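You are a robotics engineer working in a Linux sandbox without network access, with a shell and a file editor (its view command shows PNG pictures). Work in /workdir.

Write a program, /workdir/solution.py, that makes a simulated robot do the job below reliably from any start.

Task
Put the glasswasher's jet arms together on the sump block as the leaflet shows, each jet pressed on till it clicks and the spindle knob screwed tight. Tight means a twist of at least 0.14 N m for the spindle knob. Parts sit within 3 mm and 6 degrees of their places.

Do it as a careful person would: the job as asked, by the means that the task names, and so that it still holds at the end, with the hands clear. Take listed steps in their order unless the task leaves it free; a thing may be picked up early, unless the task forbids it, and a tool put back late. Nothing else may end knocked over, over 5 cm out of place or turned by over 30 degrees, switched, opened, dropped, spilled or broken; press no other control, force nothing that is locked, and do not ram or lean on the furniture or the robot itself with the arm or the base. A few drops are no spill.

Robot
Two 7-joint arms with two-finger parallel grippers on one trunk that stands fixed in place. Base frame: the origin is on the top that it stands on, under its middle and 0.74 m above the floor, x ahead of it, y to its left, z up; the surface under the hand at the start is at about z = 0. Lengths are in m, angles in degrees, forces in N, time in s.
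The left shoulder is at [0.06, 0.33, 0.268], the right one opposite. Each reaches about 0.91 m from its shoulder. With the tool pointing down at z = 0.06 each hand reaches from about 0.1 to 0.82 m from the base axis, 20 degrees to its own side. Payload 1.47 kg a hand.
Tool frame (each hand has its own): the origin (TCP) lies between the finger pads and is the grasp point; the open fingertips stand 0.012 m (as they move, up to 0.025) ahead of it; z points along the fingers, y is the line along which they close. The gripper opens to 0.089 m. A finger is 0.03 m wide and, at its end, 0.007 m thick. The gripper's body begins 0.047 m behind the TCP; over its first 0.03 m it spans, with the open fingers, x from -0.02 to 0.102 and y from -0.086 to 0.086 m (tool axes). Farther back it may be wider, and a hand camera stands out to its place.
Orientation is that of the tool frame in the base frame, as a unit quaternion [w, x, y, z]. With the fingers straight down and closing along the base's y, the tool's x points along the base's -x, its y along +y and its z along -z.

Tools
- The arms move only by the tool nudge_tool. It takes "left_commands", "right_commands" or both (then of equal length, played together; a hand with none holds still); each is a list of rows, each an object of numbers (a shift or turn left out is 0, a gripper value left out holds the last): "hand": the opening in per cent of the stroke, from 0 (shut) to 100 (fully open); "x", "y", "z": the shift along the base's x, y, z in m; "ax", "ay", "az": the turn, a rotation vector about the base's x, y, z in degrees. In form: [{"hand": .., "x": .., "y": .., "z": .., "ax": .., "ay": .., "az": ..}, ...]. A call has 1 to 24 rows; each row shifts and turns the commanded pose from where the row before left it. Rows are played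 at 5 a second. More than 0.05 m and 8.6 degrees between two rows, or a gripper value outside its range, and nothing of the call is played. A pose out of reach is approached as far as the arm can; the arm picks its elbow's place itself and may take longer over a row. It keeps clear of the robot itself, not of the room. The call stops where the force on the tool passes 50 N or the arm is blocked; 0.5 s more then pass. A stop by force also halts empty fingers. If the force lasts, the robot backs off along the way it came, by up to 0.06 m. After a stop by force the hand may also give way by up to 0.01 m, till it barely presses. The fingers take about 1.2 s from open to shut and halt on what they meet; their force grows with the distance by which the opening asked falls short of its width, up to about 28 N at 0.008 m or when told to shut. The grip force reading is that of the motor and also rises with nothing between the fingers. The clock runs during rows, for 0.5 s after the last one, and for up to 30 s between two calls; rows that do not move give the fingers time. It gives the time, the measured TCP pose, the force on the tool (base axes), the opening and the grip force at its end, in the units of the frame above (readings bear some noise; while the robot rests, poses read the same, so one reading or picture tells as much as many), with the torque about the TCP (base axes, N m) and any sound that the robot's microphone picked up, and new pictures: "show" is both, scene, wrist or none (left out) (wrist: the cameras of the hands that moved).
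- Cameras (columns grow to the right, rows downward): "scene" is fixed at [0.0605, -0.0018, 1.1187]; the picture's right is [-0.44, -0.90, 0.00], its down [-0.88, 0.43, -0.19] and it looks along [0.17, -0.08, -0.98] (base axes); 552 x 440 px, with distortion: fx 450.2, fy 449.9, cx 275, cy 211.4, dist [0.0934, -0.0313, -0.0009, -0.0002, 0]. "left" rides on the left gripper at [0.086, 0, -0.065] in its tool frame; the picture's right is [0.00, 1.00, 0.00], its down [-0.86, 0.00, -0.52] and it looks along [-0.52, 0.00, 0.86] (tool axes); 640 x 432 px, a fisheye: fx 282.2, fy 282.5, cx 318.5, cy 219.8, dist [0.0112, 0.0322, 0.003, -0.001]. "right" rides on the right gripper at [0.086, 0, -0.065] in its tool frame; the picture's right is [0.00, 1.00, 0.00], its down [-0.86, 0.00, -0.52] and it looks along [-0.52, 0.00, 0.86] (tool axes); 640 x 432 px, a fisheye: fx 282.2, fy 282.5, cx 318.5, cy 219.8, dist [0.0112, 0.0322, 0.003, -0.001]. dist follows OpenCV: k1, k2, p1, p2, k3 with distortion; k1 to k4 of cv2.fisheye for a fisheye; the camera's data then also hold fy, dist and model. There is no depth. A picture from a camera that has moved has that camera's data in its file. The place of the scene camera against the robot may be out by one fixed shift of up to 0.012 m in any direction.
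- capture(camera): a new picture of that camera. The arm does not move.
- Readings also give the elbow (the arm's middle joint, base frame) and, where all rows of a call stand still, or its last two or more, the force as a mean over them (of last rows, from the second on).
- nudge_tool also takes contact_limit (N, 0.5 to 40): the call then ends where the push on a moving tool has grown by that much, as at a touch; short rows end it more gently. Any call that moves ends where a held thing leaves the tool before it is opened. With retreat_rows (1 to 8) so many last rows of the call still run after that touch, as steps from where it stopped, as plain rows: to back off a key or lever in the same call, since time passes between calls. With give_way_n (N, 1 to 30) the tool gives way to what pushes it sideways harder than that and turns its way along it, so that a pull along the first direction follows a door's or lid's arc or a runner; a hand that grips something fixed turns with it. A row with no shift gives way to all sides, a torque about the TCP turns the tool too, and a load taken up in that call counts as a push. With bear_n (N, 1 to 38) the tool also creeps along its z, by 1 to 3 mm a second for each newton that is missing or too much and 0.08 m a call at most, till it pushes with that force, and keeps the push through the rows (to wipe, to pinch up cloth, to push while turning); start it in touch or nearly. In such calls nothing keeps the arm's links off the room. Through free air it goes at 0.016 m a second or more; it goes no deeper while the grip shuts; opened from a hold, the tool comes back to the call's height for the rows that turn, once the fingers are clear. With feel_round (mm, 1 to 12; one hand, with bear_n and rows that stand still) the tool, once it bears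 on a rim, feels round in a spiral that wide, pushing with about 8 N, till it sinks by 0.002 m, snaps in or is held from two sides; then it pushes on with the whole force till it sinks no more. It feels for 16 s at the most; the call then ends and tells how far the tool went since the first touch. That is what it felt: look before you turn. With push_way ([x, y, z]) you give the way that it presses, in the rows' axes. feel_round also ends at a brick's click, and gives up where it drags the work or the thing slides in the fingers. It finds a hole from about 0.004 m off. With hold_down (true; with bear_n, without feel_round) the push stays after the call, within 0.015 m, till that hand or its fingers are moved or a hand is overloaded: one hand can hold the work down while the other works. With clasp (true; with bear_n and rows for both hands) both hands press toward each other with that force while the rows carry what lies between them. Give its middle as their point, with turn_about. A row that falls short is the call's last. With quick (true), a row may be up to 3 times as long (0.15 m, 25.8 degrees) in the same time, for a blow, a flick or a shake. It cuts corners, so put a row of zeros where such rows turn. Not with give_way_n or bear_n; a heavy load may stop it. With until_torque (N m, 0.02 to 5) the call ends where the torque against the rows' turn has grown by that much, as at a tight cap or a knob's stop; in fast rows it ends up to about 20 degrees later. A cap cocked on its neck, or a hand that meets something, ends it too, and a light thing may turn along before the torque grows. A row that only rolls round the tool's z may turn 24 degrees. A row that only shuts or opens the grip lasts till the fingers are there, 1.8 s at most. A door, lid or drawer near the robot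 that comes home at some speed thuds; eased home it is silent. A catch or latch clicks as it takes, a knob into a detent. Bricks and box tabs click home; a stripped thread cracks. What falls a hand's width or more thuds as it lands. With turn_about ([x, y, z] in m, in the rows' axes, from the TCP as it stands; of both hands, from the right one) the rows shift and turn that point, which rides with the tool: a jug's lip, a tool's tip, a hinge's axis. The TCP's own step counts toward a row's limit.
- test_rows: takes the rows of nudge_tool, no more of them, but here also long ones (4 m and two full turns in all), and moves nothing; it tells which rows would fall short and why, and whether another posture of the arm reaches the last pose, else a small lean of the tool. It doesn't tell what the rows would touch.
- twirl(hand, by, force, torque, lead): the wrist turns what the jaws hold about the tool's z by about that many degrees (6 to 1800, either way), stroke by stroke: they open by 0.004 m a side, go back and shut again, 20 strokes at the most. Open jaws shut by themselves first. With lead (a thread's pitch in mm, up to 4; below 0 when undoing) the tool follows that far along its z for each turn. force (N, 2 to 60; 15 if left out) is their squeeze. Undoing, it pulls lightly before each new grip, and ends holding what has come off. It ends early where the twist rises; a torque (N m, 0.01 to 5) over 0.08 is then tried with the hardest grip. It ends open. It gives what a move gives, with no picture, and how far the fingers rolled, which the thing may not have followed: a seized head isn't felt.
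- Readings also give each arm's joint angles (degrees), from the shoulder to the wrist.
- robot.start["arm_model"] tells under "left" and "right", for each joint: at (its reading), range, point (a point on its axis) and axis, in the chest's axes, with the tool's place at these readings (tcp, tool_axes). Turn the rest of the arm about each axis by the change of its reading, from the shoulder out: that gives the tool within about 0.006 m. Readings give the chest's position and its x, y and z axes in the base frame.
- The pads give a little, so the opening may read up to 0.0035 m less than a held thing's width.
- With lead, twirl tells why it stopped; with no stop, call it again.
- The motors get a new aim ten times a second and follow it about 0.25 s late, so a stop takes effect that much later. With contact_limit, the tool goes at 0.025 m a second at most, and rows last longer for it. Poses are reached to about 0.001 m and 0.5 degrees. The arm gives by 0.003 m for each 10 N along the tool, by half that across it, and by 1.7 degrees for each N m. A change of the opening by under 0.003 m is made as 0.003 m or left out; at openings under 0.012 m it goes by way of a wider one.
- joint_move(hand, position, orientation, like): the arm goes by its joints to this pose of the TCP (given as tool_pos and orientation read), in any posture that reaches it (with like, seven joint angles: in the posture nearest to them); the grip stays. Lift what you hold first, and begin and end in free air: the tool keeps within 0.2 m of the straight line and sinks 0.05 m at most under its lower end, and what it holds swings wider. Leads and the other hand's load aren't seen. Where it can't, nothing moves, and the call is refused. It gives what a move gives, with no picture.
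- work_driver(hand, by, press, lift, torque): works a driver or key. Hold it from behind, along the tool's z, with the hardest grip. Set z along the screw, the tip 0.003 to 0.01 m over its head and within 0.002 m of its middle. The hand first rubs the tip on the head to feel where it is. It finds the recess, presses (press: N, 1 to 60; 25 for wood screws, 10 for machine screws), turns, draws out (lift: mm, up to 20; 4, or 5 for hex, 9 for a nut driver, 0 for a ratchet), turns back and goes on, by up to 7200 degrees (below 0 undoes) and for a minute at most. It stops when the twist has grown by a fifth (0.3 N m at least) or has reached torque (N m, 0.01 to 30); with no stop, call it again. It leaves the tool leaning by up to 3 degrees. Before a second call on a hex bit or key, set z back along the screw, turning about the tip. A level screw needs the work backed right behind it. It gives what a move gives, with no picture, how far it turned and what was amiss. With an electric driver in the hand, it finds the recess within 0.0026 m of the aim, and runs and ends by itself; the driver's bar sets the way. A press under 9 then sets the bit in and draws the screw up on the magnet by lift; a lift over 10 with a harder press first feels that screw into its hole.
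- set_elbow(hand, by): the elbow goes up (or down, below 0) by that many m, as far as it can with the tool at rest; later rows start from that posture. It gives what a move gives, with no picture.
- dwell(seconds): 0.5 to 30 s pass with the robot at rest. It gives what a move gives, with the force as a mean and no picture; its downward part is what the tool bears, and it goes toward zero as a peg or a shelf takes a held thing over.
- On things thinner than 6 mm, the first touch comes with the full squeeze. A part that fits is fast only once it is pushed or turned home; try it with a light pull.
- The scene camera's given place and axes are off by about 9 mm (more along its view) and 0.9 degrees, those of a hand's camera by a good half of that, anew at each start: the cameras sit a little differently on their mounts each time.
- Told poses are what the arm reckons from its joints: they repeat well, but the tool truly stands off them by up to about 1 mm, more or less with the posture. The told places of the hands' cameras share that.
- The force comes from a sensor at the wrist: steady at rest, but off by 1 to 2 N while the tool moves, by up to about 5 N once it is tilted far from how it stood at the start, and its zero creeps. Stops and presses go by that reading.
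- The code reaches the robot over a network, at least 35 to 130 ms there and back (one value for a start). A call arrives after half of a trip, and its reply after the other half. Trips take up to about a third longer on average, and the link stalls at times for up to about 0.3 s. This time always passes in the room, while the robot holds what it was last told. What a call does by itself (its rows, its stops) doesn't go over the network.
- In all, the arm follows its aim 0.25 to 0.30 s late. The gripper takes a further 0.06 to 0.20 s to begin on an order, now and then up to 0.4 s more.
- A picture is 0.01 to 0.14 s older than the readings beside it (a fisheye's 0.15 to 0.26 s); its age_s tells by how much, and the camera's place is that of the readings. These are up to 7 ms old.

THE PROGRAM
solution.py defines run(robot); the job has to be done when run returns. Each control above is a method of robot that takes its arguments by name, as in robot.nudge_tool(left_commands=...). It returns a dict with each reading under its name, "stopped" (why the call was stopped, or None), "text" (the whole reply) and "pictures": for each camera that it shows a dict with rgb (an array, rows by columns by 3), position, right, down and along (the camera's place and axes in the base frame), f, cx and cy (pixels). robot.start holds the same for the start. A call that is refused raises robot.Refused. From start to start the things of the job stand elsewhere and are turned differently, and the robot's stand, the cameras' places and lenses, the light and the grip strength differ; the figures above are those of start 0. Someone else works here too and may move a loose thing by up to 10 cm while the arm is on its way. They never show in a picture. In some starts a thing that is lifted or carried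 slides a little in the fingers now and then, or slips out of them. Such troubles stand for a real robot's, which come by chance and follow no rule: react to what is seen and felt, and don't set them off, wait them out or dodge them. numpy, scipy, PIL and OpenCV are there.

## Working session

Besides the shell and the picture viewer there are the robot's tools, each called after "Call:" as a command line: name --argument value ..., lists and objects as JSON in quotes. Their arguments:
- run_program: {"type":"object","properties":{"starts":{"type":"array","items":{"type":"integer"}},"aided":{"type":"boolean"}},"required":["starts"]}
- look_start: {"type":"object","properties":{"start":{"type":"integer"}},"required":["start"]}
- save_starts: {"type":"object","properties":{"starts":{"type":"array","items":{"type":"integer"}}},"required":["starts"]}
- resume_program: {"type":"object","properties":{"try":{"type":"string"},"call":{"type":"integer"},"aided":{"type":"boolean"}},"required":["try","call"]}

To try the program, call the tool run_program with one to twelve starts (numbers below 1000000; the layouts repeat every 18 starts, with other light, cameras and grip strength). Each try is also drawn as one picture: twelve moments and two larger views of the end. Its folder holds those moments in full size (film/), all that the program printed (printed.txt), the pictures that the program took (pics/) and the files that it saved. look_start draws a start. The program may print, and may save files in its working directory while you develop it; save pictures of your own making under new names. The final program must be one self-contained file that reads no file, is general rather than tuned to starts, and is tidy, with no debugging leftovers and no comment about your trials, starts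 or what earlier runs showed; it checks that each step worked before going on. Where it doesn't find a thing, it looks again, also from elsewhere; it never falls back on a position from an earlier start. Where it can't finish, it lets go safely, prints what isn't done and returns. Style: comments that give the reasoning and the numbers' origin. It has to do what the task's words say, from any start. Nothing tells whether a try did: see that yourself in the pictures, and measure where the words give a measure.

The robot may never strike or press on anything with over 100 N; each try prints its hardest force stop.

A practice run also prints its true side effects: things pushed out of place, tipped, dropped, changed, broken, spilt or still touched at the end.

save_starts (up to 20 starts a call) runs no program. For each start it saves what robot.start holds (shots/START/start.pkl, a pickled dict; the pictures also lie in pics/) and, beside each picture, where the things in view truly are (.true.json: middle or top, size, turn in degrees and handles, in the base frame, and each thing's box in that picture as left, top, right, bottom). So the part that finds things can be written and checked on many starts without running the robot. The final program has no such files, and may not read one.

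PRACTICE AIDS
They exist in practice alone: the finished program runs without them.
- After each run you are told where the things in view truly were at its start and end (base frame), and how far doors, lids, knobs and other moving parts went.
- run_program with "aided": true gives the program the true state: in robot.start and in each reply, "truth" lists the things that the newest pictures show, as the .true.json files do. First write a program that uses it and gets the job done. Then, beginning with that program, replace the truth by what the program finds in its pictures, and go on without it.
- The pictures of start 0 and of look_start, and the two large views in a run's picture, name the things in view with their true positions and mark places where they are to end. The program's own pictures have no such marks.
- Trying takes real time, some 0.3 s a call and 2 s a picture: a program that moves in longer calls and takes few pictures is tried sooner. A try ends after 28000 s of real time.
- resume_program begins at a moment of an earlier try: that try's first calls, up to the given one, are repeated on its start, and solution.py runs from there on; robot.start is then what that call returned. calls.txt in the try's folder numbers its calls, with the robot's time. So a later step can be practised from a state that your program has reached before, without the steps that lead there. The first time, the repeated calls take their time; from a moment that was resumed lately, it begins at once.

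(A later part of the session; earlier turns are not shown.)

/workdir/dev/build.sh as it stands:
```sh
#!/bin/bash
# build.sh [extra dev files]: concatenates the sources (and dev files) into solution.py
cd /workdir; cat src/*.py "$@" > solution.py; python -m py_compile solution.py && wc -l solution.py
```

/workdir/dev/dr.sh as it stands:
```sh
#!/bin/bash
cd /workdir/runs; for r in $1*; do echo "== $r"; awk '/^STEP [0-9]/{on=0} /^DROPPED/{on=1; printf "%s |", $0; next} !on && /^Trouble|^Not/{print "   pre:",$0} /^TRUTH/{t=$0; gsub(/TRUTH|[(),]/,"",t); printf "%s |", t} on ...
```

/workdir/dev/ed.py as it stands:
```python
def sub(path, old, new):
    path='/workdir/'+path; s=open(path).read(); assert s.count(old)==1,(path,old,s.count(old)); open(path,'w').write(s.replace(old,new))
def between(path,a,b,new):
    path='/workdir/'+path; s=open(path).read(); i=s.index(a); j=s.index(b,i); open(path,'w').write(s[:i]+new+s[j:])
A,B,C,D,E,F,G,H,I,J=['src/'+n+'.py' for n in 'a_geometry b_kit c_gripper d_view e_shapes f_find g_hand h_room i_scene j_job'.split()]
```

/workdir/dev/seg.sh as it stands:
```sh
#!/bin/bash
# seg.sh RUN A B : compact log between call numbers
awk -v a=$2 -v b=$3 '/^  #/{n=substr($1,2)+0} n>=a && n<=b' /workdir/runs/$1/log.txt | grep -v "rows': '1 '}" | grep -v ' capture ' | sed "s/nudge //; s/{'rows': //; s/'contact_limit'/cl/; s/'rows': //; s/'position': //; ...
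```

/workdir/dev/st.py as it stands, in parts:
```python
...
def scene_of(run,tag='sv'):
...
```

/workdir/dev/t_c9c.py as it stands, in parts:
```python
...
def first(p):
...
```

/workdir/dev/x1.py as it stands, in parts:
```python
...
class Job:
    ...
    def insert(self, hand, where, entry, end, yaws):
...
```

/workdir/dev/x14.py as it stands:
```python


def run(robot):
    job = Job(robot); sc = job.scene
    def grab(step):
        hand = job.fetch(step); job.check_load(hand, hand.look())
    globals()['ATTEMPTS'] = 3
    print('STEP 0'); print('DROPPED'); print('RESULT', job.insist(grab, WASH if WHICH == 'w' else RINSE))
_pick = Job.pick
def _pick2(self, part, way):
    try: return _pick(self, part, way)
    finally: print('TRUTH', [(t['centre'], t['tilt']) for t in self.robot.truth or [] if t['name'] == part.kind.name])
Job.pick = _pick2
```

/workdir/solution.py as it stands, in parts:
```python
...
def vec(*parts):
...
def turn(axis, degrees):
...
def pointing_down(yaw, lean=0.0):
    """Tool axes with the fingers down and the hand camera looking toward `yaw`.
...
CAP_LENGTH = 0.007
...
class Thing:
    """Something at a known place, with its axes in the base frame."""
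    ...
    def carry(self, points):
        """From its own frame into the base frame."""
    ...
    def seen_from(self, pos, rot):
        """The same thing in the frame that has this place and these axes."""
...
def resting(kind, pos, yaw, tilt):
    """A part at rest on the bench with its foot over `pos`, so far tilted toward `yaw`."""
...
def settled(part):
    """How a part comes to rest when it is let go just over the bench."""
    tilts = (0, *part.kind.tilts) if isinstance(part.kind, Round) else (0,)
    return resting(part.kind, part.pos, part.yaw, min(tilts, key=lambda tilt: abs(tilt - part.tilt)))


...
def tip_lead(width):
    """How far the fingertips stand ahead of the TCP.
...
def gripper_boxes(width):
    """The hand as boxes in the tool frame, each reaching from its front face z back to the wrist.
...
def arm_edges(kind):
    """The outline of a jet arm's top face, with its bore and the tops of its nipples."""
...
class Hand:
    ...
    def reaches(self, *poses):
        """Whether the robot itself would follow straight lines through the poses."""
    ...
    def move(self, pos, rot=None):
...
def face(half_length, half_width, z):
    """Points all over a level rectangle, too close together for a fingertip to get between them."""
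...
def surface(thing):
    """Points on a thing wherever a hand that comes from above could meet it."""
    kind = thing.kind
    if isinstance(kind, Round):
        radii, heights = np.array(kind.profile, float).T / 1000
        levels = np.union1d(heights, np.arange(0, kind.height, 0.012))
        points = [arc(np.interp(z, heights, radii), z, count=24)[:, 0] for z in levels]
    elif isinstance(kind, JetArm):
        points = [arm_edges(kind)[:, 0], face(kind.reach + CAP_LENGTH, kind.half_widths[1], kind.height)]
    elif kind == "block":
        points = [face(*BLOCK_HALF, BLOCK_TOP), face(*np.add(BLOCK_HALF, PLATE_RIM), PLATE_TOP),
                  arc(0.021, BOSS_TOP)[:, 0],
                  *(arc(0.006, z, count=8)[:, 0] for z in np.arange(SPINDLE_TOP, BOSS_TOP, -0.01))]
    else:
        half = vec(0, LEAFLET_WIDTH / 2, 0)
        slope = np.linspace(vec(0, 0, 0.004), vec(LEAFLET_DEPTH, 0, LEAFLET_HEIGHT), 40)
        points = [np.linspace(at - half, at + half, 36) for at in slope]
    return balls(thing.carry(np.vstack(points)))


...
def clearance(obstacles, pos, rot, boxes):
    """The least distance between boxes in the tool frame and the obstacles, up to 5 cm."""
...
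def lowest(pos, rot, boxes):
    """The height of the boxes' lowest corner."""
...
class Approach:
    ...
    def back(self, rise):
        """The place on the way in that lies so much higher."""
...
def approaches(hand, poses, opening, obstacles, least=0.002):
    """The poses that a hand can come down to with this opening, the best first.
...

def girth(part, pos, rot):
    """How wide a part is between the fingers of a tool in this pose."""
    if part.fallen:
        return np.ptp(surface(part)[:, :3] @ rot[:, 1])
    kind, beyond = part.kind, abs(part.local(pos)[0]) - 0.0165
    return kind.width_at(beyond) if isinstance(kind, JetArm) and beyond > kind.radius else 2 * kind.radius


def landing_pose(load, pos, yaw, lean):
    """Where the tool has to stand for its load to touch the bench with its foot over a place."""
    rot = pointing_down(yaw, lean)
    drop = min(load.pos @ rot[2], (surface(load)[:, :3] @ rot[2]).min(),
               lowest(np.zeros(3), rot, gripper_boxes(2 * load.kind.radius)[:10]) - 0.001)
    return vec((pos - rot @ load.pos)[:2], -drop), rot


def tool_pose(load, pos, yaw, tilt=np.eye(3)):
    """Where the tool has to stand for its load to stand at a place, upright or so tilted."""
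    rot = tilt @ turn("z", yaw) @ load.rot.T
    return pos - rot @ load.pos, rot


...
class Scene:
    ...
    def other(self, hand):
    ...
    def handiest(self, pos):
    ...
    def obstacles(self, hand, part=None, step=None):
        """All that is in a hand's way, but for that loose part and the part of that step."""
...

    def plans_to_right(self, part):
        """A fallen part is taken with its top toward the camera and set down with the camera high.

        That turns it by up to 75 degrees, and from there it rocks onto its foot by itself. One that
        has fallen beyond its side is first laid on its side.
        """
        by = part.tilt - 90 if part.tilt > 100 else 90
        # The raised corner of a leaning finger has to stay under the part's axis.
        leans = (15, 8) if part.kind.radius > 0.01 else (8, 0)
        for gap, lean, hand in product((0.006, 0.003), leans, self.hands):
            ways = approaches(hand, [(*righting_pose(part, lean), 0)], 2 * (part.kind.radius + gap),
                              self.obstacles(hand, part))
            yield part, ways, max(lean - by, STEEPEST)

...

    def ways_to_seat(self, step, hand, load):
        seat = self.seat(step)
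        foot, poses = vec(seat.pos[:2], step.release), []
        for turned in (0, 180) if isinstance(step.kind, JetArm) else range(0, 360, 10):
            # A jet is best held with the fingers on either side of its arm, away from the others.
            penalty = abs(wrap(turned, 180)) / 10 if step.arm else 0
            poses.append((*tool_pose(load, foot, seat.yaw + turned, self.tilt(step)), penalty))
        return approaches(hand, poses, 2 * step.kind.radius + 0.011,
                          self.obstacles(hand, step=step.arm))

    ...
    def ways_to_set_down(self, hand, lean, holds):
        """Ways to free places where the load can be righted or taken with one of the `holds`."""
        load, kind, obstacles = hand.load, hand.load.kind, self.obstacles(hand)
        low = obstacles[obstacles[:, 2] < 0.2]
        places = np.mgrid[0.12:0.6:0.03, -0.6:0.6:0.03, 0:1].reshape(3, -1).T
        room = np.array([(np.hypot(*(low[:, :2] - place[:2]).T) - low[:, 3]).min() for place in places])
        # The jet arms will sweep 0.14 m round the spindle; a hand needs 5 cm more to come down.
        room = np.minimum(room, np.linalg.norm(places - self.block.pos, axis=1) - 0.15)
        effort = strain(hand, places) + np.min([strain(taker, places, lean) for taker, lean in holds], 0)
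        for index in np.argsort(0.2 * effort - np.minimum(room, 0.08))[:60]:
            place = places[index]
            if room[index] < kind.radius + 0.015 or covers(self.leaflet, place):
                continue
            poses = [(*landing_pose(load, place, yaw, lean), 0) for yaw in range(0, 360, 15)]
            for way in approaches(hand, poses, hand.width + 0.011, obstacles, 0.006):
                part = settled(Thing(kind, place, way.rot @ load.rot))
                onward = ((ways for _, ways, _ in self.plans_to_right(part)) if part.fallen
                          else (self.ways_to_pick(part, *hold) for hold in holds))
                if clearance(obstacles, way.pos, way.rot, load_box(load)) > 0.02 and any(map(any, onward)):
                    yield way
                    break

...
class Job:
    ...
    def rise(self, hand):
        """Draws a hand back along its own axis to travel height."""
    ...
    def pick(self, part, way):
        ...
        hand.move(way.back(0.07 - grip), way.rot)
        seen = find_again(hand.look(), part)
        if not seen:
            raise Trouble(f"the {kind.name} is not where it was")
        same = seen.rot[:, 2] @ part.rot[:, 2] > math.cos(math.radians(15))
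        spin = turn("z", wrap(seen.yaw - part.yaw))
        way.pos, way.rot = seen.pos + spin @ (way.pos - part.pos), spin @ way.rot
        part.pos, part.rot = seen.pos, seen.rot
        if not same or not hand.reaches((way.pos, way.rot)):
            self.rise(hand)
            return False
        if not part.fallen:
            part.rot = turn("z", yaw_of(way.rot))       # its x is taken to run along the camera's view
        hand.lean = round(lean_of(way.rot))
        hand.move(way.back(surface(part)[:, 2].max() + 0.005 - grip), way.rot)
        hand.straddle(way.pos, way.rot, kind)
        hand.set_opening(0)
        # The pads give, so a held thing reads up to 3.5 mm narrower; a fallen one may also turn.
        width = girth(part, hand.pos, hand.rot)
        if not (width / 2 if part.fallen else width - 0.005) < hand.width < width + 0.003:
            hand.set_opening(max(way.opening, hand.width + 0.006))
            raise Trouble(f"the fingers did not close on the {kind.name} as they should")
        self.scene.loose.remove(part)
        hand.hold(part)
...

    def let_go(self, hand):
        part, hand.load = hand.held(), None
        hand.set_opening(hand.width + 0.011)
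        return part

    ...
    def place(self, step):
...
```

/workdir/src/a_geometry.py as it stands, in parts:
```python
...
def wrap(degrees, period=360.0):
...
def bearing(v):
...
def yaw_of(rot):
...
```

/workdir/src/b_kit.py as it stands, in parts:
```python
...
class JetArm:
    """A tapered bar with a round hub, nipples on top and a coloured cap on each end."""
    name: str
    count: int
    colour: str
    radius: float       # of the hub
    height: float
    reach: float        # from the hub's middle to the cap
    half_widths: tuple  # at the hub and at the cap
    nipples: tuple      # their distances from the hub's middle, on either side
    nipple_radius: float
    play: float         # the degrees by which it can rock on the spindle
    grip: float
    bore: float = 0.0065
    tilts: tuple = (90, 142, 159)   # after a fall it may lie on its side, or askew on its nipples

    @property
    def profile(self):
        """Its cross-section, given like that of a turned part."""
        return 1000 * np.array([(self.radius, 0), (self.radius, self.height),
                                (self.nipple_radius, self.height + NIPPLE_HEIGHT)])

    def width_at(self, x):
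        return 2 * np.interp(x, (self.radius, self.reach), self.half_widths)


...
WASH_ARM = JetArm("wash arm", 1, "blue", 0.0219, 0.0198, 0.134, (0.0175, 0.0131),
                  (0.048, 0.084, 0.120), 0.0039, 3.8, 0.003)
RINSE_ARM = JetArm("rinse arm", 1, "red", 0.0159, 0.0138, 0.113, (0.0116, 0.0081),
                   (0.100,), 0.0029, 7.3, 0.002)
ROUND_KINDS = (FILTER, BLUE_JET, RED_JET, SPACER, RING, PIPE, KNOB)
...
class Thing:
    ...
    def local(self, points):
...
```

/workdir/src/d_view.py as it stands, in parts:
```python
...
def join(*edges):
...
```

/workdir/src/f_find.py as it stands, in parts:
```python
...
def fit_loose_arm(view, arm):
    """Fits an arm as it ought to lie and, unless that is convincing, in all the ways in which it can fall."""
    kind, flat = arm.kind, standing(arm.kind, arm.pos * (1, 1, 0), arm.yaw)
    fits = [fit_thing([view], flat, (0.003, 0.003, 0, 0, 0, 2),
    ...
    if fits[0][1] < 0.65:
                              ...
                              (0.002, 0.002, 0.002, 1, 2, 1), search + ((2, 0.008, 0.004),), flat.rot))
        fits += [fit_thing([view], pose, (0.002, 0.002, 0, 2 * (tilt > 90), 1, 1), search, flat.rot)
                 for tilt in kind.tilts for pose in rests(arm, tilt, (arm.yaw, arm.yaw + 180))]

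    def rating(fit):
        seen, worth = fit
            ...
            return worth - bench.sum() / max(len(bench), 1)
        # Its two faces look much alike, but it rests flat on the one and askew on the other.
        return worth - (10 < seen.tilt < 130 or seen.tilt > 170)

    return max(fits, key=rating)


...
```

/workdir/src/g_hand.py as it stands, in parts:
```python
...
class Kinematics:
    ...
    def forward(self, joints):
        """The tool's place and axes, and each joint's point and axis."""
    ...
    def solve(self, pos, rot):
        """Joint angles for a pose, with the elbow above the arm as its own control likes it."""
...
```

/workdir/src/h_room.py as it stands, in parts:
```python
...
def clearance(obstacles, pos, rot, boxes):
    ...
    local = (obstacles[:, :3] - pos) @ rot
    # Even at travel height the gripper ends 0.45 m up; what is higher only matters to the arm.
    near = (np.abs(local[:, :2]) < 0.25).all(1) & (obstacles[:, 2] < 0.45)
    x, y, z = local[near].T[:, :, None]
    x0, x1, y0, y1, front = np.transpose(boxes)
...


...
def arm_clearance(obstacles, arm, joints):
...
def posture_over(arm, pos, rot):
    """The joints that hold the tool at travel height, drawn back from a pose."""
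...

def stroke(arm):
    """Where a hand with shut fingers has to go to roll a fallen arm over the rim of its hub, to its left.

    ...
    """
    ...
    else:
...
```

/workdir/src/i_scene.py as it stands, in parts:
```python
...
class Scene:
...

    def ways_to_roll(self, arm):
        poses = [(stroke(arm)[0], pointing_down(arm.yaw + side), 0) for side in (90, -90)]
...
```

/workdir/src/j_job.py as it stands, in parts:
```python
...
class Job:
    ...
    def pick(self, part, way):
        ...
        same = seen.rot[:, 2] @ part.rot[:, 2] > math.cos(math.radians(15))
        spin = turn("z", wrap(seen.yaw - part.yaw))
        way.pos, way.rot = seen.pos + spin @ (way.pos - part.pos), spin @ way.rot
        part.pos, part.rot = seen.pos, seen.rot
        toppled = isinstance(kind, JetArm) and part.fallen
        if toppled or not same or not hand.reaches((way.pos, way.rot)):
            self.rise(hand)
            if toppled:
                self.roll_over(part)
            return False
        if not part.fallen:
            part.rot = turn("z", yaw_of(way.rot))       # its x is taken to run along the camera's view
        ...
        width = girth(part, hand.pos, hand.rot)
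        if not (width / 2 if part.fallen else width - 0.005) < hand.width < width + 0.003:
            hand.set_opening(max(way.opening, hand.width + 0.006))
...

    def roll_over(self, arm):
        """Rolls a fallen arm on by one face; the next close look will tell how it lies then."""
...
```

```bash
cd /workdir && python - <<'E'
exec(open('/workdir/dev/ed.py').read())
between(H,'def stroke(arm):','def girth(','''def face_pose(arm, side, opening):
    """A grip on a fallen arm's hub by its two faces, from the rim that is uppermost.

    The hand can roll by about 45 degrees before the links of its lower finger touch the bench.
    """
    axes = turn("z", arm.yaw) @ turn("x", min(arm.tilt, 135))
    rot = axes @ turn("x", -90) @ pointing_down(side)
    # The finger on the top face passes 4 mm from the rim, and is 7 mm thick.
    pad = arm.carry(vec(0, arm.kind.radius, arm.kind.height)) + 0.004 * axes[:, 2]
    depth = min(arm.kind.radius, (pad[2] + 0.007 * axes[2, 2] - 0.001) / -rot[2, 2])
    return pad - opening / 2 * axes[:, 2] + (depth - tip_lead(opening)) * rot[:, 2], rot


''')
between(H,'def landing_pose(','def tool_pose(','''def landing_pose(load, width, pos, yaw, lean):
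    """Where the tool has to stand for its load to touch the bench with its foot over a place."""
    rot = pointing_down(yaw, lean)
    if isinstance(load.kind, JetArm) and (rot @ load.rot)[2, 2] < 0.7:
        # A fallen arm is rolled on toward its bottom, onto which it topples from 65 degrees.
        rot = rot @ turn("x", -math.copysign(48, load.rot[1, 2]))
    drop = min(load.pos @ rot[2], (surface(load)[:, :3] @ rot[2]).min(),
               lowest(np.zeros(3), rot, gripper_boxes(width)[:10]) - 0.001)
    return vec((pos - rot @ load.pos)[:2], -drop), rot


''')
sub(H,'''        points = [arm_edges(kind)[:, 0], face(kind.reach + CAP_LENGTH, kind.half_widths[1], kind.height)]
''','''        top = np.vstack([arm_edges(kind)[:, 0], face(kind.reach + CAP_LENGTH, kind.half_widths[1], kind.height)])
        points = [top, top * (1, 1, 0)] if thing.fallen else [top]
''')
sub(I,'landing_pose(load, place, yaw, lean)','landing_pose(load, hand.width, place, yaw, lean)')
between(I,'    def ways_to_roll(self, arm):','    def ways_to_seat(','')
sub(I,'''    def plans_to_right(self, part):
        """A fallen part is taken''','''    def plans_to_right(self, part):
        return self.plans_to_roll(part) if isinstance(part.kind, JetArm) else self.plans_to_raise(part)

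    def plans_to_roll(self, arm):
        """One that lies flat on its nipples has no room for a finger under it, so it is shifted first."""
        opening = arm.kind.height + 0.013
        poses = [(*face_pose(arm, side, opening), 0) for side in (0, 180) if arm.tilt < 170]
        for hand in self.handiest(arm.pos):
            yield arm, approaches(hand, poses, opening, self.obstacles(hand, arm)), 0

    def plans_to_raise(self, part):
        """A fallen part is taken''')
between(J,'    def roll_over(self, arm):','    def let_go(','')
sub(J,'''        toppled = isinstance(kind, JetArm) and part.fallen
        if toppled or not same or not hand.reaches((way.pos, way.rot)):
            self.rise(hand)
            if toppled:
                self.roll_over(part)
            return False
''','''        if not same or not hand.reaches((way.pos, way.rot)):
            self.rise(hand)
            return False
''')
sub(J,'''        hand.move(way.back(surface(part)[:, 2].max() + 0.005 - grip), way.rot)
''','''        rise = surface(part)[:, 2].max() + 0.005 - grip
        # A rolled hand has to slide in along its fingers, since one of them goes under the part.
        hand.move(way.pos - rise * way.rot[:, 2] if abs(way.rot[2, 1]) > 0.1 else way.back(rise), way.rot)
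''')
sub(B,'''tilts: tuple = (90, 142, 159)   # after a fall it may lie on its side, or askew on its nipples''','''tilts: tuple = (90, 142, 159, 180)      # after a fall it may lie on its side or on its nipples''')
sub(B,'''    tilts = (0, *part.kind.tilts) if isinstance(part.kind, Round) else (0,)
    return resting(part.kind, part.pos, part.yaw, min(tilts, key=lambda tilt: abs(tilt - part.tilt)))
''','''    tilt = min((0, *part.kind.tilts), key=lambda tilt: abs(tilt - part.tilt))
    return resting(part.kind, part.pos, part.yaw, tilt)
''')
sub(F,'''        # Its two faces look much alike, but it rests flat on the one and askew on the other.
        return worth - (10 < seen.tilt < 130 or seen.tilt > 170)
''','''        # Its two faces look much alike, but only on its nipples is it tilted far, or level and raised.
        return worth - (10 < seen.tilt < 130 or seen.tilt < 1 and seen.pos[2] > 0.003)
''')
sub(F,'2 * (tilt > 90), 1, 1)','2 * (90 < tilt < 180), 1, 1)')
E
grep -n "landing_pose" src/*.py dev/*.py | head; dev/build.sh dev/_blob.py dev/x14.py dev/wrap.py dev/wrap2.py; python - <<'E'
import sys; sys.path.insert(0,'/workdir')
import solution as S, numpy as np
np.set_printoptions(precision=3,suppress=True)
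for kind,t in ((S.WASH_ARM,159),(S.WASH_ARM,90),(S.RINSE_ARM,142),(S.RINSE_ARM,90)):
  arm=S.resting(kind,(0,0),0,t); op=kind.height+.013
  for side in (0,180):
    pos,rot=S.face_pose(arm,side,op)
    load=arm.seen_from(pos,rot)
    p2,r2=S.landing_pose(load,kind.height,np.zeros(3),0,0)
    print(t,side,pos,rot[:,2],'low',S.lowest(pos,rot,S.gripper_boxes(op)).round(4),'clr',S.clearance(S.surface(arm),pos,rot,S.gripper_boxes(op)).round(4),'girth',S.girth(arm,pos,rot).round(3),'land',p2,S.Thing(kind,p2+r2@load.pos,r2@load.rot).tilt)
E
```

```text
src/h_room.py:216:def landing_pose(load, width, pos, yaw, lean):
src/i_scene.py:263:            poses = [(*landing_pose(load, hand.width, place, yaw, lean), 0) for yaw in range(0, 360, 15)]
dev/x9.py:19:                poses = [(landing_pose(h.load, spots[i], y, lean)[0] + 0.03 * UP, pointing_down(y, lean), 0) for y in range(0, 360, 30)]
2365 solution.py
159 0 [ 0.    -0.029  0.035] [ 0.     0.707 -0.707] low 0.001 clr 0.0026 girth 0.036 land [0.    0.01  0.049] 66.0
159 180 [ 0.    -0.029  0.035] [ 0.     0.707 -0.707] low 0.001 clr 0.0026 girth 0.036 land [-0.    -0.01   0.049] 66.0
90 0 [ 0.    -0.007  0.047] [ 0.  0. -1.] low 0.0219 clr 0.004 girth 0.026 land [0.    0.013 0.037] 41.999999999999986
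90 180 [ 0.    -0.007  0.047] [ 0.  0. -1.] low 0.0219 clr 0.004 girth 0.026 land [-0.    -0.013  0.037] 41.999999999999986
142 0 [ 0.    -0.021  0.033] [ 0.     0.707 -0.707] low 0.001 clr 0.004 girth 0.022 land [0.    0.014 0.033] 48.99999999999999
142 180 [ 0.    -0.021  0.033] [ 0.     0.707 -0.707] low 0.001 clr 0.004 girth 0.022 land [-0.    -0.014  0.033] 48.99999999999999
90 0 [ 0.    -0.004  0.041] [ 0.  0. -1.] low 0.0159 clr 0.004 girth 0.02 land [0.    0.016 0.031] 41.999999999999986
90 180 [ 0.    -0.004  0.041] [ 0.  0. -1.] low 0.0159 clr 0.004 girth 0.02 land [-0.    -0.016  0.031] 41.999999999999986
```

```bash
cd /workdir && python - <<'E'
exec(open('/workdir/dev/ed.py').read())
sub(J,'(width / 2 if part.fallen','(width / 3 if part.fallen')
E
dev/build.sh dev/_blob.py dev/x14.py dev/wrap.py dev/wrap2.py
```

```text
2365 solution.py
```

Call:
resume_program --try "038_start132" --call 276 --aided true

```text
start 132: the program ran to its end; ended at 548 s after 87 calls; force stops 0; side effects: sa wash is still touched; sa wash was dropped, not set down; sa rinse was dropped, not set down; picture: runs/042_start132/film.png
truly, at the start (base frame, m): filter middle [0.53, -0.538, 0.025], turned -137.0 degrees; overflow pipe middle [0.217, -0.581, 0.026], turned -107.0 degrees; slip ring middle [0.277, 0.034, 0.005], turned 43.0 degrees; slip ring middle [0.212, 0.154, 0.005], turned 19.0 degrees; wash arm middle [0.42, 0.312, 0.014], turned 79.0 degrees; spacer middle [0.303, -0.378, 0.011], turned 36.0 degrees; rinse arm middle [0.336, 0.248, 0.011], turned -91.0 degrees; blue jet middle [0.443, -0.188, 0.009], turned -161.0 degrees; blue jet middle [0.45, 0.056, 0.009], turned -10.0 degrees; blue jet middle [0.229, -0.027, 0.009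], turned -7.0 degrees; blue jet middle [0.174, -0.07, 0.009], turned -142.0 degrees; blue jet middle [0.442, -0.059, 0.009], turned 135.0 degrees; blue jet middle [0.159, 0.065, 0.009], turned 164.0 degrees; red jet middle [0.431, -0.348, 0.009], turned -77.0 degrees; red jet middle [0.125, -0.266, 0.009], turned -145.0 degrees; spindle knob middle [0.522, -0.438, 0.008], turned 125.0 degrees
truly, at the end (base frame, m): filter middle [0.53, -0.538, 0.025], turned -137.0 degrees; overflow pipe middle [0.217, -0.581, 0.026], turned -107.0 degrees; slip ring middle [0.277, 0.034, 0.005], turned 43.0 degrees; slip ring middle [0.212, 0.154, 0.005], turned 19.0 degrees; wash arm middle [0.439, 0.341, 0.238], turned 16.0 degrees; spacer middle [0.303, -0.378, 0.011], turned 36.0 degrees; rinse arm middle [0.33, -0.54, 0.011], turned 135.0 degrees; blue jet middle [0.443, -0.188, 0.009], turned -161.0 degrees; blue jet middle [0.45, 0.056, 0.009], turned -10.0 degrees; blue jet middle [0.229, -0.027, 0.009], turned -7.0 degrees; blue jet middle [0.174, -0.07, 0.009], turned -142.0 degrees; blue jet middle [0.442, -0.059, 0.009], turned 135.0 degrees; blue jet middle [0.159, 0.065, 0.009], turned 164.0 degrees; red jet middle [0.431, -0.348, 0.009], turned -77.0 degrees; red jet middle [0.125, -0.266, 0.009], turned -145.0 degrees; spindle knob middle [0.522, -0.438, 0.008], turned 125.0 degrees
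```

```bash
cd /workdir && dev/dr.sh 042; W=130 dev/seg.sh 042_start132 0 200 | grep -v 'fit_loose_arm\|hand=100\|0.28\] ->' | head -80
```

```text
== 042_start132
DROPPED | P(l,t0,l-0) [[0.382 0.218 0.014] 160] | P(l,t160,l-0) [[0.382 0.218 0.014] 160] | S0 P(l,t90,l-0) [[0.44 0.34 0.014] 180] | {the wash arm is not where it was.} P(l,t0,l-0) [[0.44 0.34 0.014] 180] | P(l,t177,l-0) [[0.44 0.34 0.014] 180] | S0 {there is no free place for the wash ar} S0 {there is no free place for the wash ar} => False
mount left [-1.206 2.154 -4.482 -0.124 0.517 -0.139]
mount right [ 4.593 0.096 -2.034 0.18 -0.094 -0.192]
STEP 0
DROPPED
 #1 joint r {[0.174 -0.575 0.33] -> [173.5 -575.0 330.1] F[-0.3 0.4 0.2] w88.5 g0 
 #2 joint l {[0.386 0.218 0.29] -> [385.7 217.5 290.2] F[0.2 -0.3 -0.2] w88.8 g0 
 #3 l 1 hand=63 -> [385.6 217.7 290.1] F[0.3 -0.3 -0.2] w55.7 g0 
PICK wash arm left [0.386 0.218 0. ] tilt 0 yaw 72 lean -0
 #5 l 5 z-196.2 -> [385.2 217.7 93.1] F[-0.1 -0.5 -0.1] w55.7 g0 
 #8 l 5 z+196.2 -> [385.0 218.0 289.7] F[0.5 -0.5 -0.4] w55.7 g0 
TRUTH [([0.382 0.218 0.014] 160)]
 #9 l 1 hand=67 -> [385.2 217.9 289.9] F[0.2 -0.5 -0.3] w59.6 g0 
PICK wash arm left [0.386 0.215 0.026] tilt 160 yaw 72 lean -0
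 #11 l 5 x-3.1 y-1.1 z-194.7 az+0.1 -> [383.0 216.4 95.8] F[0.6 -0.5 0.0] w59.6 g0 
 #15 l 1 x+0.2 z-31.4 -> [382.7 216.4 64.3] F[0.1 -0.6 -0.1] w59.6 g0 
 #16 l {cl: 5 1 z-38.6 -> [382.9 216.4 25.4] F[0.4 -0.6 0.1] w59.6 g0 
 #17 l 1 hand=0 -> [382.8 216.4 25.4] F[-0.3 -0.5 0.1] w47.6 g27 
 #18 l 7 z+264.7 -> [382.0 216.9 289.8] F[0.6 -0.5 -2.8] w47.6 g27 
TRUTH [([0.382 0.218 0.014] 160)]
SETDOWN wash arm 0
 #19 joint l {[0.482 0.182 0.29] -> [481.6 181.5 289.6] F[-0.2 -0.5 -2.8] w47.6 g27 
 #21 l 7 x-29.2 y+108.9 z-225.5 -> [452.3 291.0 64.5] F[-0.2 -0.6 -3.0] w47.6 g27 
 #22 l 1 x-3.2 y+12.1 z-7 -> [449.2 303.1 57.9] F[-0.1 -0.5 -2.6] w47.6 g26 
 #23 l {cl: 3 11 z-20 -> [449.4 302.9 38.1] F[-1.0 -0.2 -1.6] w47.6 g27 
 #24 l 1 hand=66 -> [449.7 302.9 38.6] F[0.5 0.7 1.6] w58.0 g0 
 #25 l 8 x+32.7 y-122 z+252.5 -> [481.8 181.3 291.0] F[0.1 -0.4 -0.6] w58.0 g0 
LEFT AT [0.45 0.3 0.022] 90
 #26 joint l {[0.448 0.307 0.29] -> [448.5 307.0 290.4] F[0.0 -0.5 -0.1] w58.0 g0 
 #27 l 1 hand=37 -> [448.5 306.9 290.4] F[0.1 -0.6 -0.2] w33.3 g0 
PICK wash arm left [0.45 0.3 0.022] tilt 90 yaw -165 lean -0
 #29 l 5 z-173.3 -> [448.4 306.9 115.9] F[0.1 -0.6 0.1] w33.3 g0 
TRUTH [([0.44 0.34 0.014] 180)]
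Trouble: the wash arm is not where it was.
 #32 l 5 z+173.3 -> [447.7 307.1 289.9] F[0.0 -0.5 -0.5] w32.8 g0 
 #53 joint l {[0.314 0.422 0.33] -> [313.8 422.7 329.8] F[0.4 -0.7 -0.3] w88.8 g0 
FIT fit_block block d[-0.1 -0.1 0. ] r[ 0. 0. -0.1] at [ 325.6 -217.1 0. ] yaw -90.1 worth 0.80 
SURVEY block [ 326 -217] -90; leaflet [ 504 -132] 0; wash arm [442 343] 16; rinse arm [ 331 -539] 135; spindle knob [ 524 -439]; b
 #70 joint r {[0.174 -0.575 0.33] -> [173.5 -575.0 330.3] F[-0.8 0.1 0.4] w88.5 g0 
 #71 joint l {[0.442 0.343 0.29] -> [441.5 344.5 290.1] F[0.2 0.1 -0.2] w88.8 g0 
 #72 l 1 hand=63 -> [442.0 343.4 290.1] F[0.2 -0.5 0.0] w56.0 g0 
PICK wash arm left [0.442 0.343 0. ] tilt 0 yaw -164 lean -0
 #74 l 5 z-196.2 -> [441.8 343.3 94.1] F[0.5 -0.6 0.0] w56.0 g0 
 #77 l 5 z+196.2 -> [441.5 342.9 290.1] F[0.3 -0.7 -0.5] w56.0 g0 
TRUTH [([0.44 0.34 0.014] 180)]
 #78 l 1 hand=63 -> [442.1 343.0 290.1] F[0.0 -0.4 -0.3] w56.0 g0 
PICK wash arm left [0.439 0.339 0.026] tilt 177 yaw -164 lean -0
 #80 l 5 x-2.4 y-3.6 z-194.7 az-0.1 -> [439.4 339.6 94.7] F[0.0 -0.3 -0.4] w56.0 g0 
 #84 l 23 x+0.3 y-1.1 z-34.6 az-179.9 -> [439.3 340.0 61.3] F[0.1 -0.5 -0.1] w56.0 g0 
 #85 l {cl: 5 1 z-34.9 -> [439.2 339.4 25.9] F[0.4 -0.6 -0.1] w56.0 g0 
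 #86 l 1 hand=0 -> [439.0 339.5 25.9] F[0.3 -0.4 0.1] w44.0 g27 
 #87 l 6 x-0.9 y+1 z+224.3 -> [437.7 341.0 250.3] F[0.3 -0.7 -2.7] w44.0 g27 
TRUTH [([0.44 0.34 0.014] 180)]
SETDOWN wash arm 0
Trouble: there is no free place for the wash arm.
SETDOWN wash arm 0
Trouble: there is no free place for the wash arm.
RESULT False
cpu 48
```

```bash
cd /workdir && cat dev/st.py | head -40; sed -n 1,40p dev/wrap2.py | cut -c1-200
```

```text
exec(open('/workdir/dev/lib.py').read())
src=open('/workdir/dev/wrap.py').read(); import pickle as _pickle
exec(src[src.index('def _enc'):src.index('def save_state')])
class R: pass
def scene_of(run,tag='sv'):
    s=int(re.search(r'start(\d+)',run)[1]); r=R(); r.start=pickle.load(open(f'/workdir/shots/{s%18}/start.pkl','rb'))
    job=Job(r); d=_dec(pickle.load(open(f'/workdir/runs/{run}/state_{tag}.pkl','rb'))); sc=job.scene
    for h,(m,l) in zip(job.hands,d.pop('hands')): h.mount,h.load=m,l
    sc.done=[STEPS[i] for i in d.pop('done')]; sc.turned={STEPS[i]:v for i,v in d.pop('turned').items()}; d['fixed']=d['fixed'].astype(float); sc.__dict__.update(d); f=sc.fixed[sc.fixed[:,3]==0]; sc.fixed=np.vstack([fixtures(job.hands,(f[:,0].max(),f[:,1].min(),f[:,1].max())),surface(sc.leaflet)]); sc.parked={h:parking(h,sc.fixed) for h in job.hands}
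    return job,s
np.set_printoptions(suppress=True,linewidth=200)
def after(run,pat,k=0):
    L=open(run+'/log.txt').read().split('\n'); i=[j for j,l in enumerate(L) if re.match(pat,l)][k]
    j=next(j for j in range(i,len(L)) if L[j].startswith('SURVEY'))
    return [int(x.split()[0][1:]) for x in L[i:j] if ' capture ' in x]


# ---- development hooks: log every fit, keep the state after each step
_fit_thing = fit_thing
def fit_thing(views, thing, spread, search=(), axes=np.eye(3), edges=edges_of):
    new, worth = _fit_thing(views, thing, spread, search, axes, edges)
    who = _sys._getframe(1).f_code.co_name
    if who not in ('<listcomp>', 'find_block', 'find_jet_arm'):
        extra = ''
        if who == 'check_load' and search: who = 'rival'
        if 0:
            fr, w2 = _fit_thing(views, thing, (0.003, 0.0004, 0.003, 0, 4, spread[5]), (), axes, edges)
            v = views[0]; l = fr.seen_from(v.tool_pos, v.tool_rot)
            extra = 'free %s tilt %.1f w%.2f' % ((l.pos * 1e3).round(1), Rotation.from_matrix(thing.rot.T @ fr.rot).as_rotvec(degrees=True)[1], w2)
        print('FIT %s %s d%s r%s at %s yaw %.1f worth %.2f %s' % (who, getattr(thing.kind, 'name', thing.kind), (((new.pos - thing.pos) @ axes) * 1e3).round(1), Rotation.from_matrix(thing.rot.T @ new.
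    return new, worth
_calibrate = calibrate
def calibrate(views):
    m = _calibrate(views); print('CAL', np.round(m * ([1e3] * 3 + [57.3] * 3), 2)); return m
def _save(job, tag):
    sc = job.scene; ix = lambda s: STEPS.index(s)
    d = {k: v for k, v in sc.__dict__.items() if k not in ('hands', 'done', 'turned', 'fixed', 'parked', 'barred', 'clicked')}
    d['fixed'] = sc.fixed.astype(np.float32); d['done'] = [ix(s) for s in sc.done]; d['turned'] = {ix(s): v for s, v in sc.turned.items()}; d['hands'] = [(h.mount, h.load) for h in job.hands]
    _pickle.dump(_enc(d), open('state_%s.pkl' % tag, 'wb')); print('STATE', tag, 'after call', job.hands[0].robot.n, 'time', job.hands[0].robot.last['time_s'])
    for h in job.hands:
        if tag == 'sv': print('mount', h.side, np.round(h.mount * ([1e3] * 3 + [57.3] * 3), 3))
def _load(job, blob):
    d = _dec(_pickle.loads(blob)); sc = job.scene
    for h, (m, l) in zip(job.hands, d.pop('hands')):
        h.mount, h.load = m, l; print('mount', h.side, np.round(m * ([1e3] * 3 + [57.3] * 3), 3))
    sc.done = [STEPS[i] for i in d.pop('done')]; sc.turned = {STEPS[i]: v for i, v in d.pop('turned').items()}; d['fixed'] = d['fixed'].astype(float)
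    sc.__dict__.update(d); f = sc.fixed[sc.fixed[:, 3] == 0]; sc.fixed = np.vstack([fixtures(job.hands, (f[:, 0].max(), f[:, 1].min(), f[:, 1].max())), surface(sc.leaflet)]); sc.parked = {h: parking(h
def _hook(name, after=None, before=None):
    f = getattr(Job, name)
    def g(self, *a, **k):
        if before: before(self, *a)
        r = f(self, *a, **k)
        if after: after(self, *a)
        return r
    g.__name__ = name; setattr(Job, name, g)
```

```bash
cd /workdir && cat > dev/t_face.py <<'E'
exec(open('/workdir/dev/st.py').read())
job,s=scene_of('042_start132'); sc=job.scene
kind=WASH_ARM
sc.loose=[p for p in sc.loose if p.kind is not kind]
for place in ((0.383,0.216),(0.44,0.34),(0.35,0.35),(0.5,0.25)):
  out=[]
  for yaw in range(0,360,30):
    arm=resting(kind,place,yaw,159); op=kind.height+.013; hand=job.hands[0]; obs=sc.obstacles(hand); boxes=gripper_boxes(op); r=[]
    for side in (0,180):
        pos,rot=face_pose(arm,side,op)
        roll = abs(wrap(yaw_of(rot) - bearing(hand.arm.shoulder - pos)))
        j=hand.arm.solve(pos,rot); po=posture_over(hand.arm,pos,rot)
        c='R' if roll>165 else 'L' if lowest(pos,rot,boxes[10:])<0.008 else 'C' if clearance(obs,pos,rot,boxes)<.002 else 'J' if j is None else 'P' if po is None else 'A' if min(arm_clearance(obs,hand.arm,a) for a in (j,po))<.005 else '+' if any(approaches(hand,[(pos,rot,0)],op,obs)) else 'B'
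        r.append(c)
    out.append(f"{yaw}:{''.join(r)}")
  print(place,' '.join(out))
E
python dev/t_face.py
```

```text
Traceback (most recent call last):
  File "/workdir/dev/t_face.py", line 2, in <module>
    job,s=scene_of('042_start132'); sc=job.scene
          ~~~~~~~~^^^^^^^^^^^^^^^^
  File "<string>", line 7, in scene_of
FileNotFoundError: [Errno 2] No such file or directory: '/workdir/runs/042_start132/state_sv.pkl'
```

```bash
cd /workdir && ls runs/038_start132/*.pkl | grep state; sed -i "s/scene_of('042_start132')/scene_of('038_start132','dropw0')/" dev/t_face.py; python dev/t_face.py
```

```text
runs/038_start132/state_dropr0.pkl
runs/038_start132/state_dropr1.pkl
runs/038_start132/state_dropr2.pkl
runs/038_start132/state_dropw0.pkl
runs/038_start132/state_sv.pkl
(0.383, 0.216) 0:++ 30:++ 60:CC 90:CC 120:CC 150:CC 180:CR 210:CC 240:CC 270:CC 300:CC 330:RC
(0.44, 0.34) 0:R+ 30:+C 60:CC 90:CC 120:CC 150:CC 180:CR 210:CC 240:CC 270:CC 300:JJ 330:J+
(0.35, 0.35) 0:R+ 30:++ 60:CC 90:CC 120:CC 150:CC 180:CR 210:CC 240:CC 270:CC 300:CC 330:C+
(0.5, 0.25) 0:R+ 30:CC 60:CC 90:CC 120:CC 150:CC 180:CR 210:CC 240:JJ 270:CC 300:CC 330:J+
```

```bash
cd /workdir && cat >> dev/t_face.py <<'E'
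for yaw in (72,120,180,240,300):
    arm=resting(kind,(0.383,0.216),yaw,159); pos,rot=face_pose(arm,0,op)
    ob=obs[obs[:,2]<0.45]; c=np.array([clearance(o[None],pos,rot,boxes) for o in ob]); i=c.argmin(); print(yaw,c[i],ob[i].round(3),((ob[i,:3]-pos)@rot).round(3))
print([(p.kind.name,p.pos.round(2)) for p in sc.loose], hand.load)
E
python dev/t_face.py | tail -6
```

```text
72 0.0 [0.747 0.104 0.3   0.   ] [-0.006 -0.061 -0.436]
120 0.0 [0.747 0.386 0.34  0.   ] [ 0.035 -0.047 -0.478]
180 0.0 [0.376 0.591 0.3   0.   ] [-0.007 -0.057 -0.432]
240 -0.05836349857180438 [0.06  0.33  0.285 0.073] [-0.063 -0.041 -0.394]
300 -0.035 [0.    0.    0.36  0.035] [ 0.004 -0.06  -0.52 ]
[('rinse arm', array([ 0.33, -0.54,  0.  ])), ('spindle knob', array([ 0.52, -0.44,  0.  ])), ('overflow pipe', array([ 0.22, -0.58,  0.  ])), ('blue jet', array([ 0.45,  0.06, -0.  ])), ('blue jet', array([ 0.44, -0.19, -0.  ])), ('blue jet', array([ 0.44, -0.06, -0.  ])), ('slip ring', array([0.21, 0.15, 0.  ])), ('blue jet', array([ 0.23, -0.03, -0.  ])), ('slip ring', array([0.28, 0.03, 0.  ])), ('blue jet', array([ 0.17, -0.07, -0.  ])), ('spacer', array([ 0.3 , -0.38,  0.  ])), ('blue jet', array([ 0.16,  0.07, -0.  ])), ('filter', array([ 0.53, -0.54,  0.  ])), ('red jet', array([ 0.43, -0.35,  0.  ])), ('red jet', array([ 0.13, -0.26,  0.  ]))] None
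```

```bash
cd /workdir && cat >> dev/t_face.py <<'E'
tcp,tool,pts,ax=hand.arm.forward(hand.joints); print(((pts-tcp)@tool).round(3))
E
python dev/t_face.py | tail -7; grep -n "clearance(" src/*.py | grep -v arm_clearance
```

```text
[[ 0.402  0.318  0.086]
 [ 0.402  0.318  0.086]
 [ 0.367  0.303 -0.204]
 [ 0.327  0.269 -0.198]
 [ 0.058  0.049 -0.247]
 [ 0.058  0.049 -0.247]
 [ 0.     0.    -0.15 ]]
src/h_room.py:63:def clearance(obstacles, pos, rot, boxes):
src/h_room.py:95:        if swing == 10 or clearance(walls, pos, rot, gripper_boxes(STROKE)) > 0.03:
src/h_room.py:160:            room = clearance(obstacles, pos, rot, boxes)
src/h_room.py:168:                and min(clearance(obstacles, way.back(rise), rot, boxes)
src/i_scene.py:268:                if clearance(obstacles, way.pos, way.rot, load_box(load)) > 0.02 and any(map(any, onward)):
src/j_job.py:29:            return min(clearance(obstacles, *arm.forward(joints)[:2], boxes),
src/j_job.py:256:            if clearance(obstacles, *pose, boxes) > 0.005 and hand.reaches(pose):
```

```bash
cd /workdir && python - <<'E'
exec(open('/workdir/dev/ed.py').read())
sub(H,'''    # Even at travel height the gripper ends 0.45 m up; what is higher only matters to the arm.
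    near = (np.abs(local[:, :2]) < 0.25).all(1) & (obstacles[:, 2] < 0.45)
''','''    # The gripper is 0.16 m long; what lies farther back only matters to the arm.
    near = (np.abs(local[:, :2]) < 0.25).all(1) & (local[:, 2] > -0.16)
''')
sub(J,'''        spin = turn("z", wrap(seen.yaw - part.yaw))
''','''        spin = turn("z", wrap(seen.yaw - part.yaw, 180 if isinstance(kind, JetArm) else 360))
''')
E
dev/build.sh dev/_blob.py dev/x14.py dev/wrap.py dev/wrap2.py; head -8 dev/lib.py; python dev/t_face.py | head -4
```

```text
2365 solution.py
import glob,pickle,time,json,sys
for f in sorted(glob.glob('/workdir/src/*.py')): exec(compile(open(f).read(),f,'exec'))
def mk(r,h,mount=np.zeros(6)):
    q=r[h+'_orientation']; return View(r['pictures'][h],np.array(r[h+'_tool_pos']),Rotation.from_quat([*q[1:],q[0]]).as_matrix(),r[h+'_width'],mount)
def survey_views(run,verbose=False):
    out=[]
    for h in ('left','right'):
        vs=[mk(pickle.load(open(f,'rb')),h) for f in sorted(glob.glob(f'{run}/snap*_{h}_sv.pkl'))]
(0.383, 0.216) 0:++ 30:++ 60:++ 90:++ 120:++ 150:++ 180:+R 210:JJ 240:JJ 270:JJ 300:J+ 330:R+
(0.44, 0.34) 0:R+ 30:++ 60:++ 90:++ 120:++ 150:AA 180:AR 210:AJ 240:JJ 270:JJ 300:JJ 330:J+
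(0.35, 0.35) 0:R+ 30:++ 60:++ 90:++ 120:++ 150:AA 180:AR 210:AJ 240:JJ 270:JJ 300:JJ 330:J+
(0.5, 0.25) 0:R+ 30:BB 60:PP 90:PP 120:PP 150:++ 180:AR 210:+J 240:JJ 270:JJ 300:JJ 330:J+
```

```bash
cd /workdir && python - <<'E'
exec(open('/workdir/dev/ed.py').read())
sub(H,'''    if isinstance(load.kind, JetArm) and (rot @ load.rot)[2, 2] < 0.7:
        # A fallen arm is rolled on toward its bottom, onto which it topples from 65 degrees.
        rot = rot @ turn("x", -math.copysign(48, load.rot[1, 2]))
''','''    if isinstance(load.kind, JetArm):
        # Held by its faces, an arm is rolled on till it topples onto its bottom, which it does from
        # 65 degrees. One that is flat on its nipples is rolled just off them.
        tilt = Thing(load.kind, pos, rot @ load.rot).tilt
        rot = rot @ turn("x", -math.copysign(48 if 45 < tilt < 130 else max(tilt - 155, 0), load.rot[1, 2]))
''')
sub(B,'''    bore: float = 0.0065
    tilts: tuple = (90, 142, 159, 180)      # after a fall it may lie on its side or on its nipples
''','''    tilts: tuple        # after a fall it may lie on its side, or on its nipples, askew or flat
    bore: float = 0.0065
''')
sub(B,"0.0039, 3.8, 0.003)","0.0039, 3.8, 0.003, (90, 159, 180))")
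sub(B,"0.0029, 7.3, 0.002)","0.0029, 7.3, 0.002, (90, 142, 180))")
E
dev/build.sh dev/_blob.py dev/x14.py dev/wrap.py dev/wrap2.py
```

```text
2367 solution.py
```

Call:
resume_program --try "038_start132" --call 276 --aided true

```text
start 132: the program ran to its end; ended at 546 s after 94 calls; force stops 0; side effects: sa wash is still touched; sa wash was dropped, not set down; sa rinse was dropped, not set down; picture: runs/043_start132/film.png
truly, at the start (base frame, m): filter middle [0.53, -0.538, 0.025], turned -137.0 degrees; overflow pipe middle [0.217, -0.581, 0.026], turned -107.0 degrees; slip ring middle [0.277, 0.034, 0.005], turned 43.0 degrees; slip ring middle [0.212, 0.154, 0.005], turned 19.0 degrees; wash arm middle [0.42, 0.312, 0.014], turned 79.0 degrees; spacer middle [0.303, -0.378, 0.011], turned 36.0 degrees; rinse arm middle [0.336, 0.248, 0.011], turned -91.0 degrees; blue jet middle [0.443, -0.188, 0.009], turned -161.0 degrees; blue jet middle [0.45, 0.056, 0.009], turned -10.0 degrees; blue jet middle [0.229, -0.027, 0.009], turned -7.0 degrees; blue jet middle [0.174, -0.07, 0.009], turned -142.0 degrees; blue jet middle [0.442, -0.059, 0.009], turned 135.0 degrees; blue jet middle [0.159, 0.065, 0.009], turned 164.0 degrees; red jet middle [0.431, -0.348, 0.009], turned -77.0 degrees; red jet middle [0.125, -0.266, 0.009], turned -145.0 degrees; spindle knob middle [0.522, -0.438, 0.008], turned 125.0 degrees
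truly, at the end (base frame, m): filter middle [0.53, -0.538, 0.025], turned -137.0 degrees; overflow pipe middle [0.217, -0.581, 0.026], turned -107.0 degrees; slip ring middle [0.277, 0.034, 0.005], turned 43.0 degrees; slip ring middle [0.212, 0.154, 0.005], turned 19.0 degrees; wash arm middle [0.544, 0.287, 0.277], turned -18.0 degrees; spacer middle [0.303, -0.378, 0.011], turned 36.0 degrees; rinse arm middle [0.33, -0.54, 0.011], turned 135.0 degrees; blue jet middle [0.443, -0.188, 0.009], turned -161.0 degrees; blue jet middle [0.45, 0.056, 0.009], turned -10.0 degrees; blue jet middle [0.229, -0.027, 0.009], turned -7.0 degrees; blue jet middle [0.174, -0.07, 0.009], turned -142.0 degrees; blue jet middle [0.442, -0.059, 0.009], turned 135.0 degrees; blue jet middle [0.159, 0.065, 0.009], turned 164.0 degrees; red jet middle [0.431, -0.348, 0.009], turned -77.0 degrees; red jet middle [0.125, -0.266, 0.009], turned -145.0 degrees; spindle knob middle [0.522, -0.438, 0.008], turned 125.0 degrees
```

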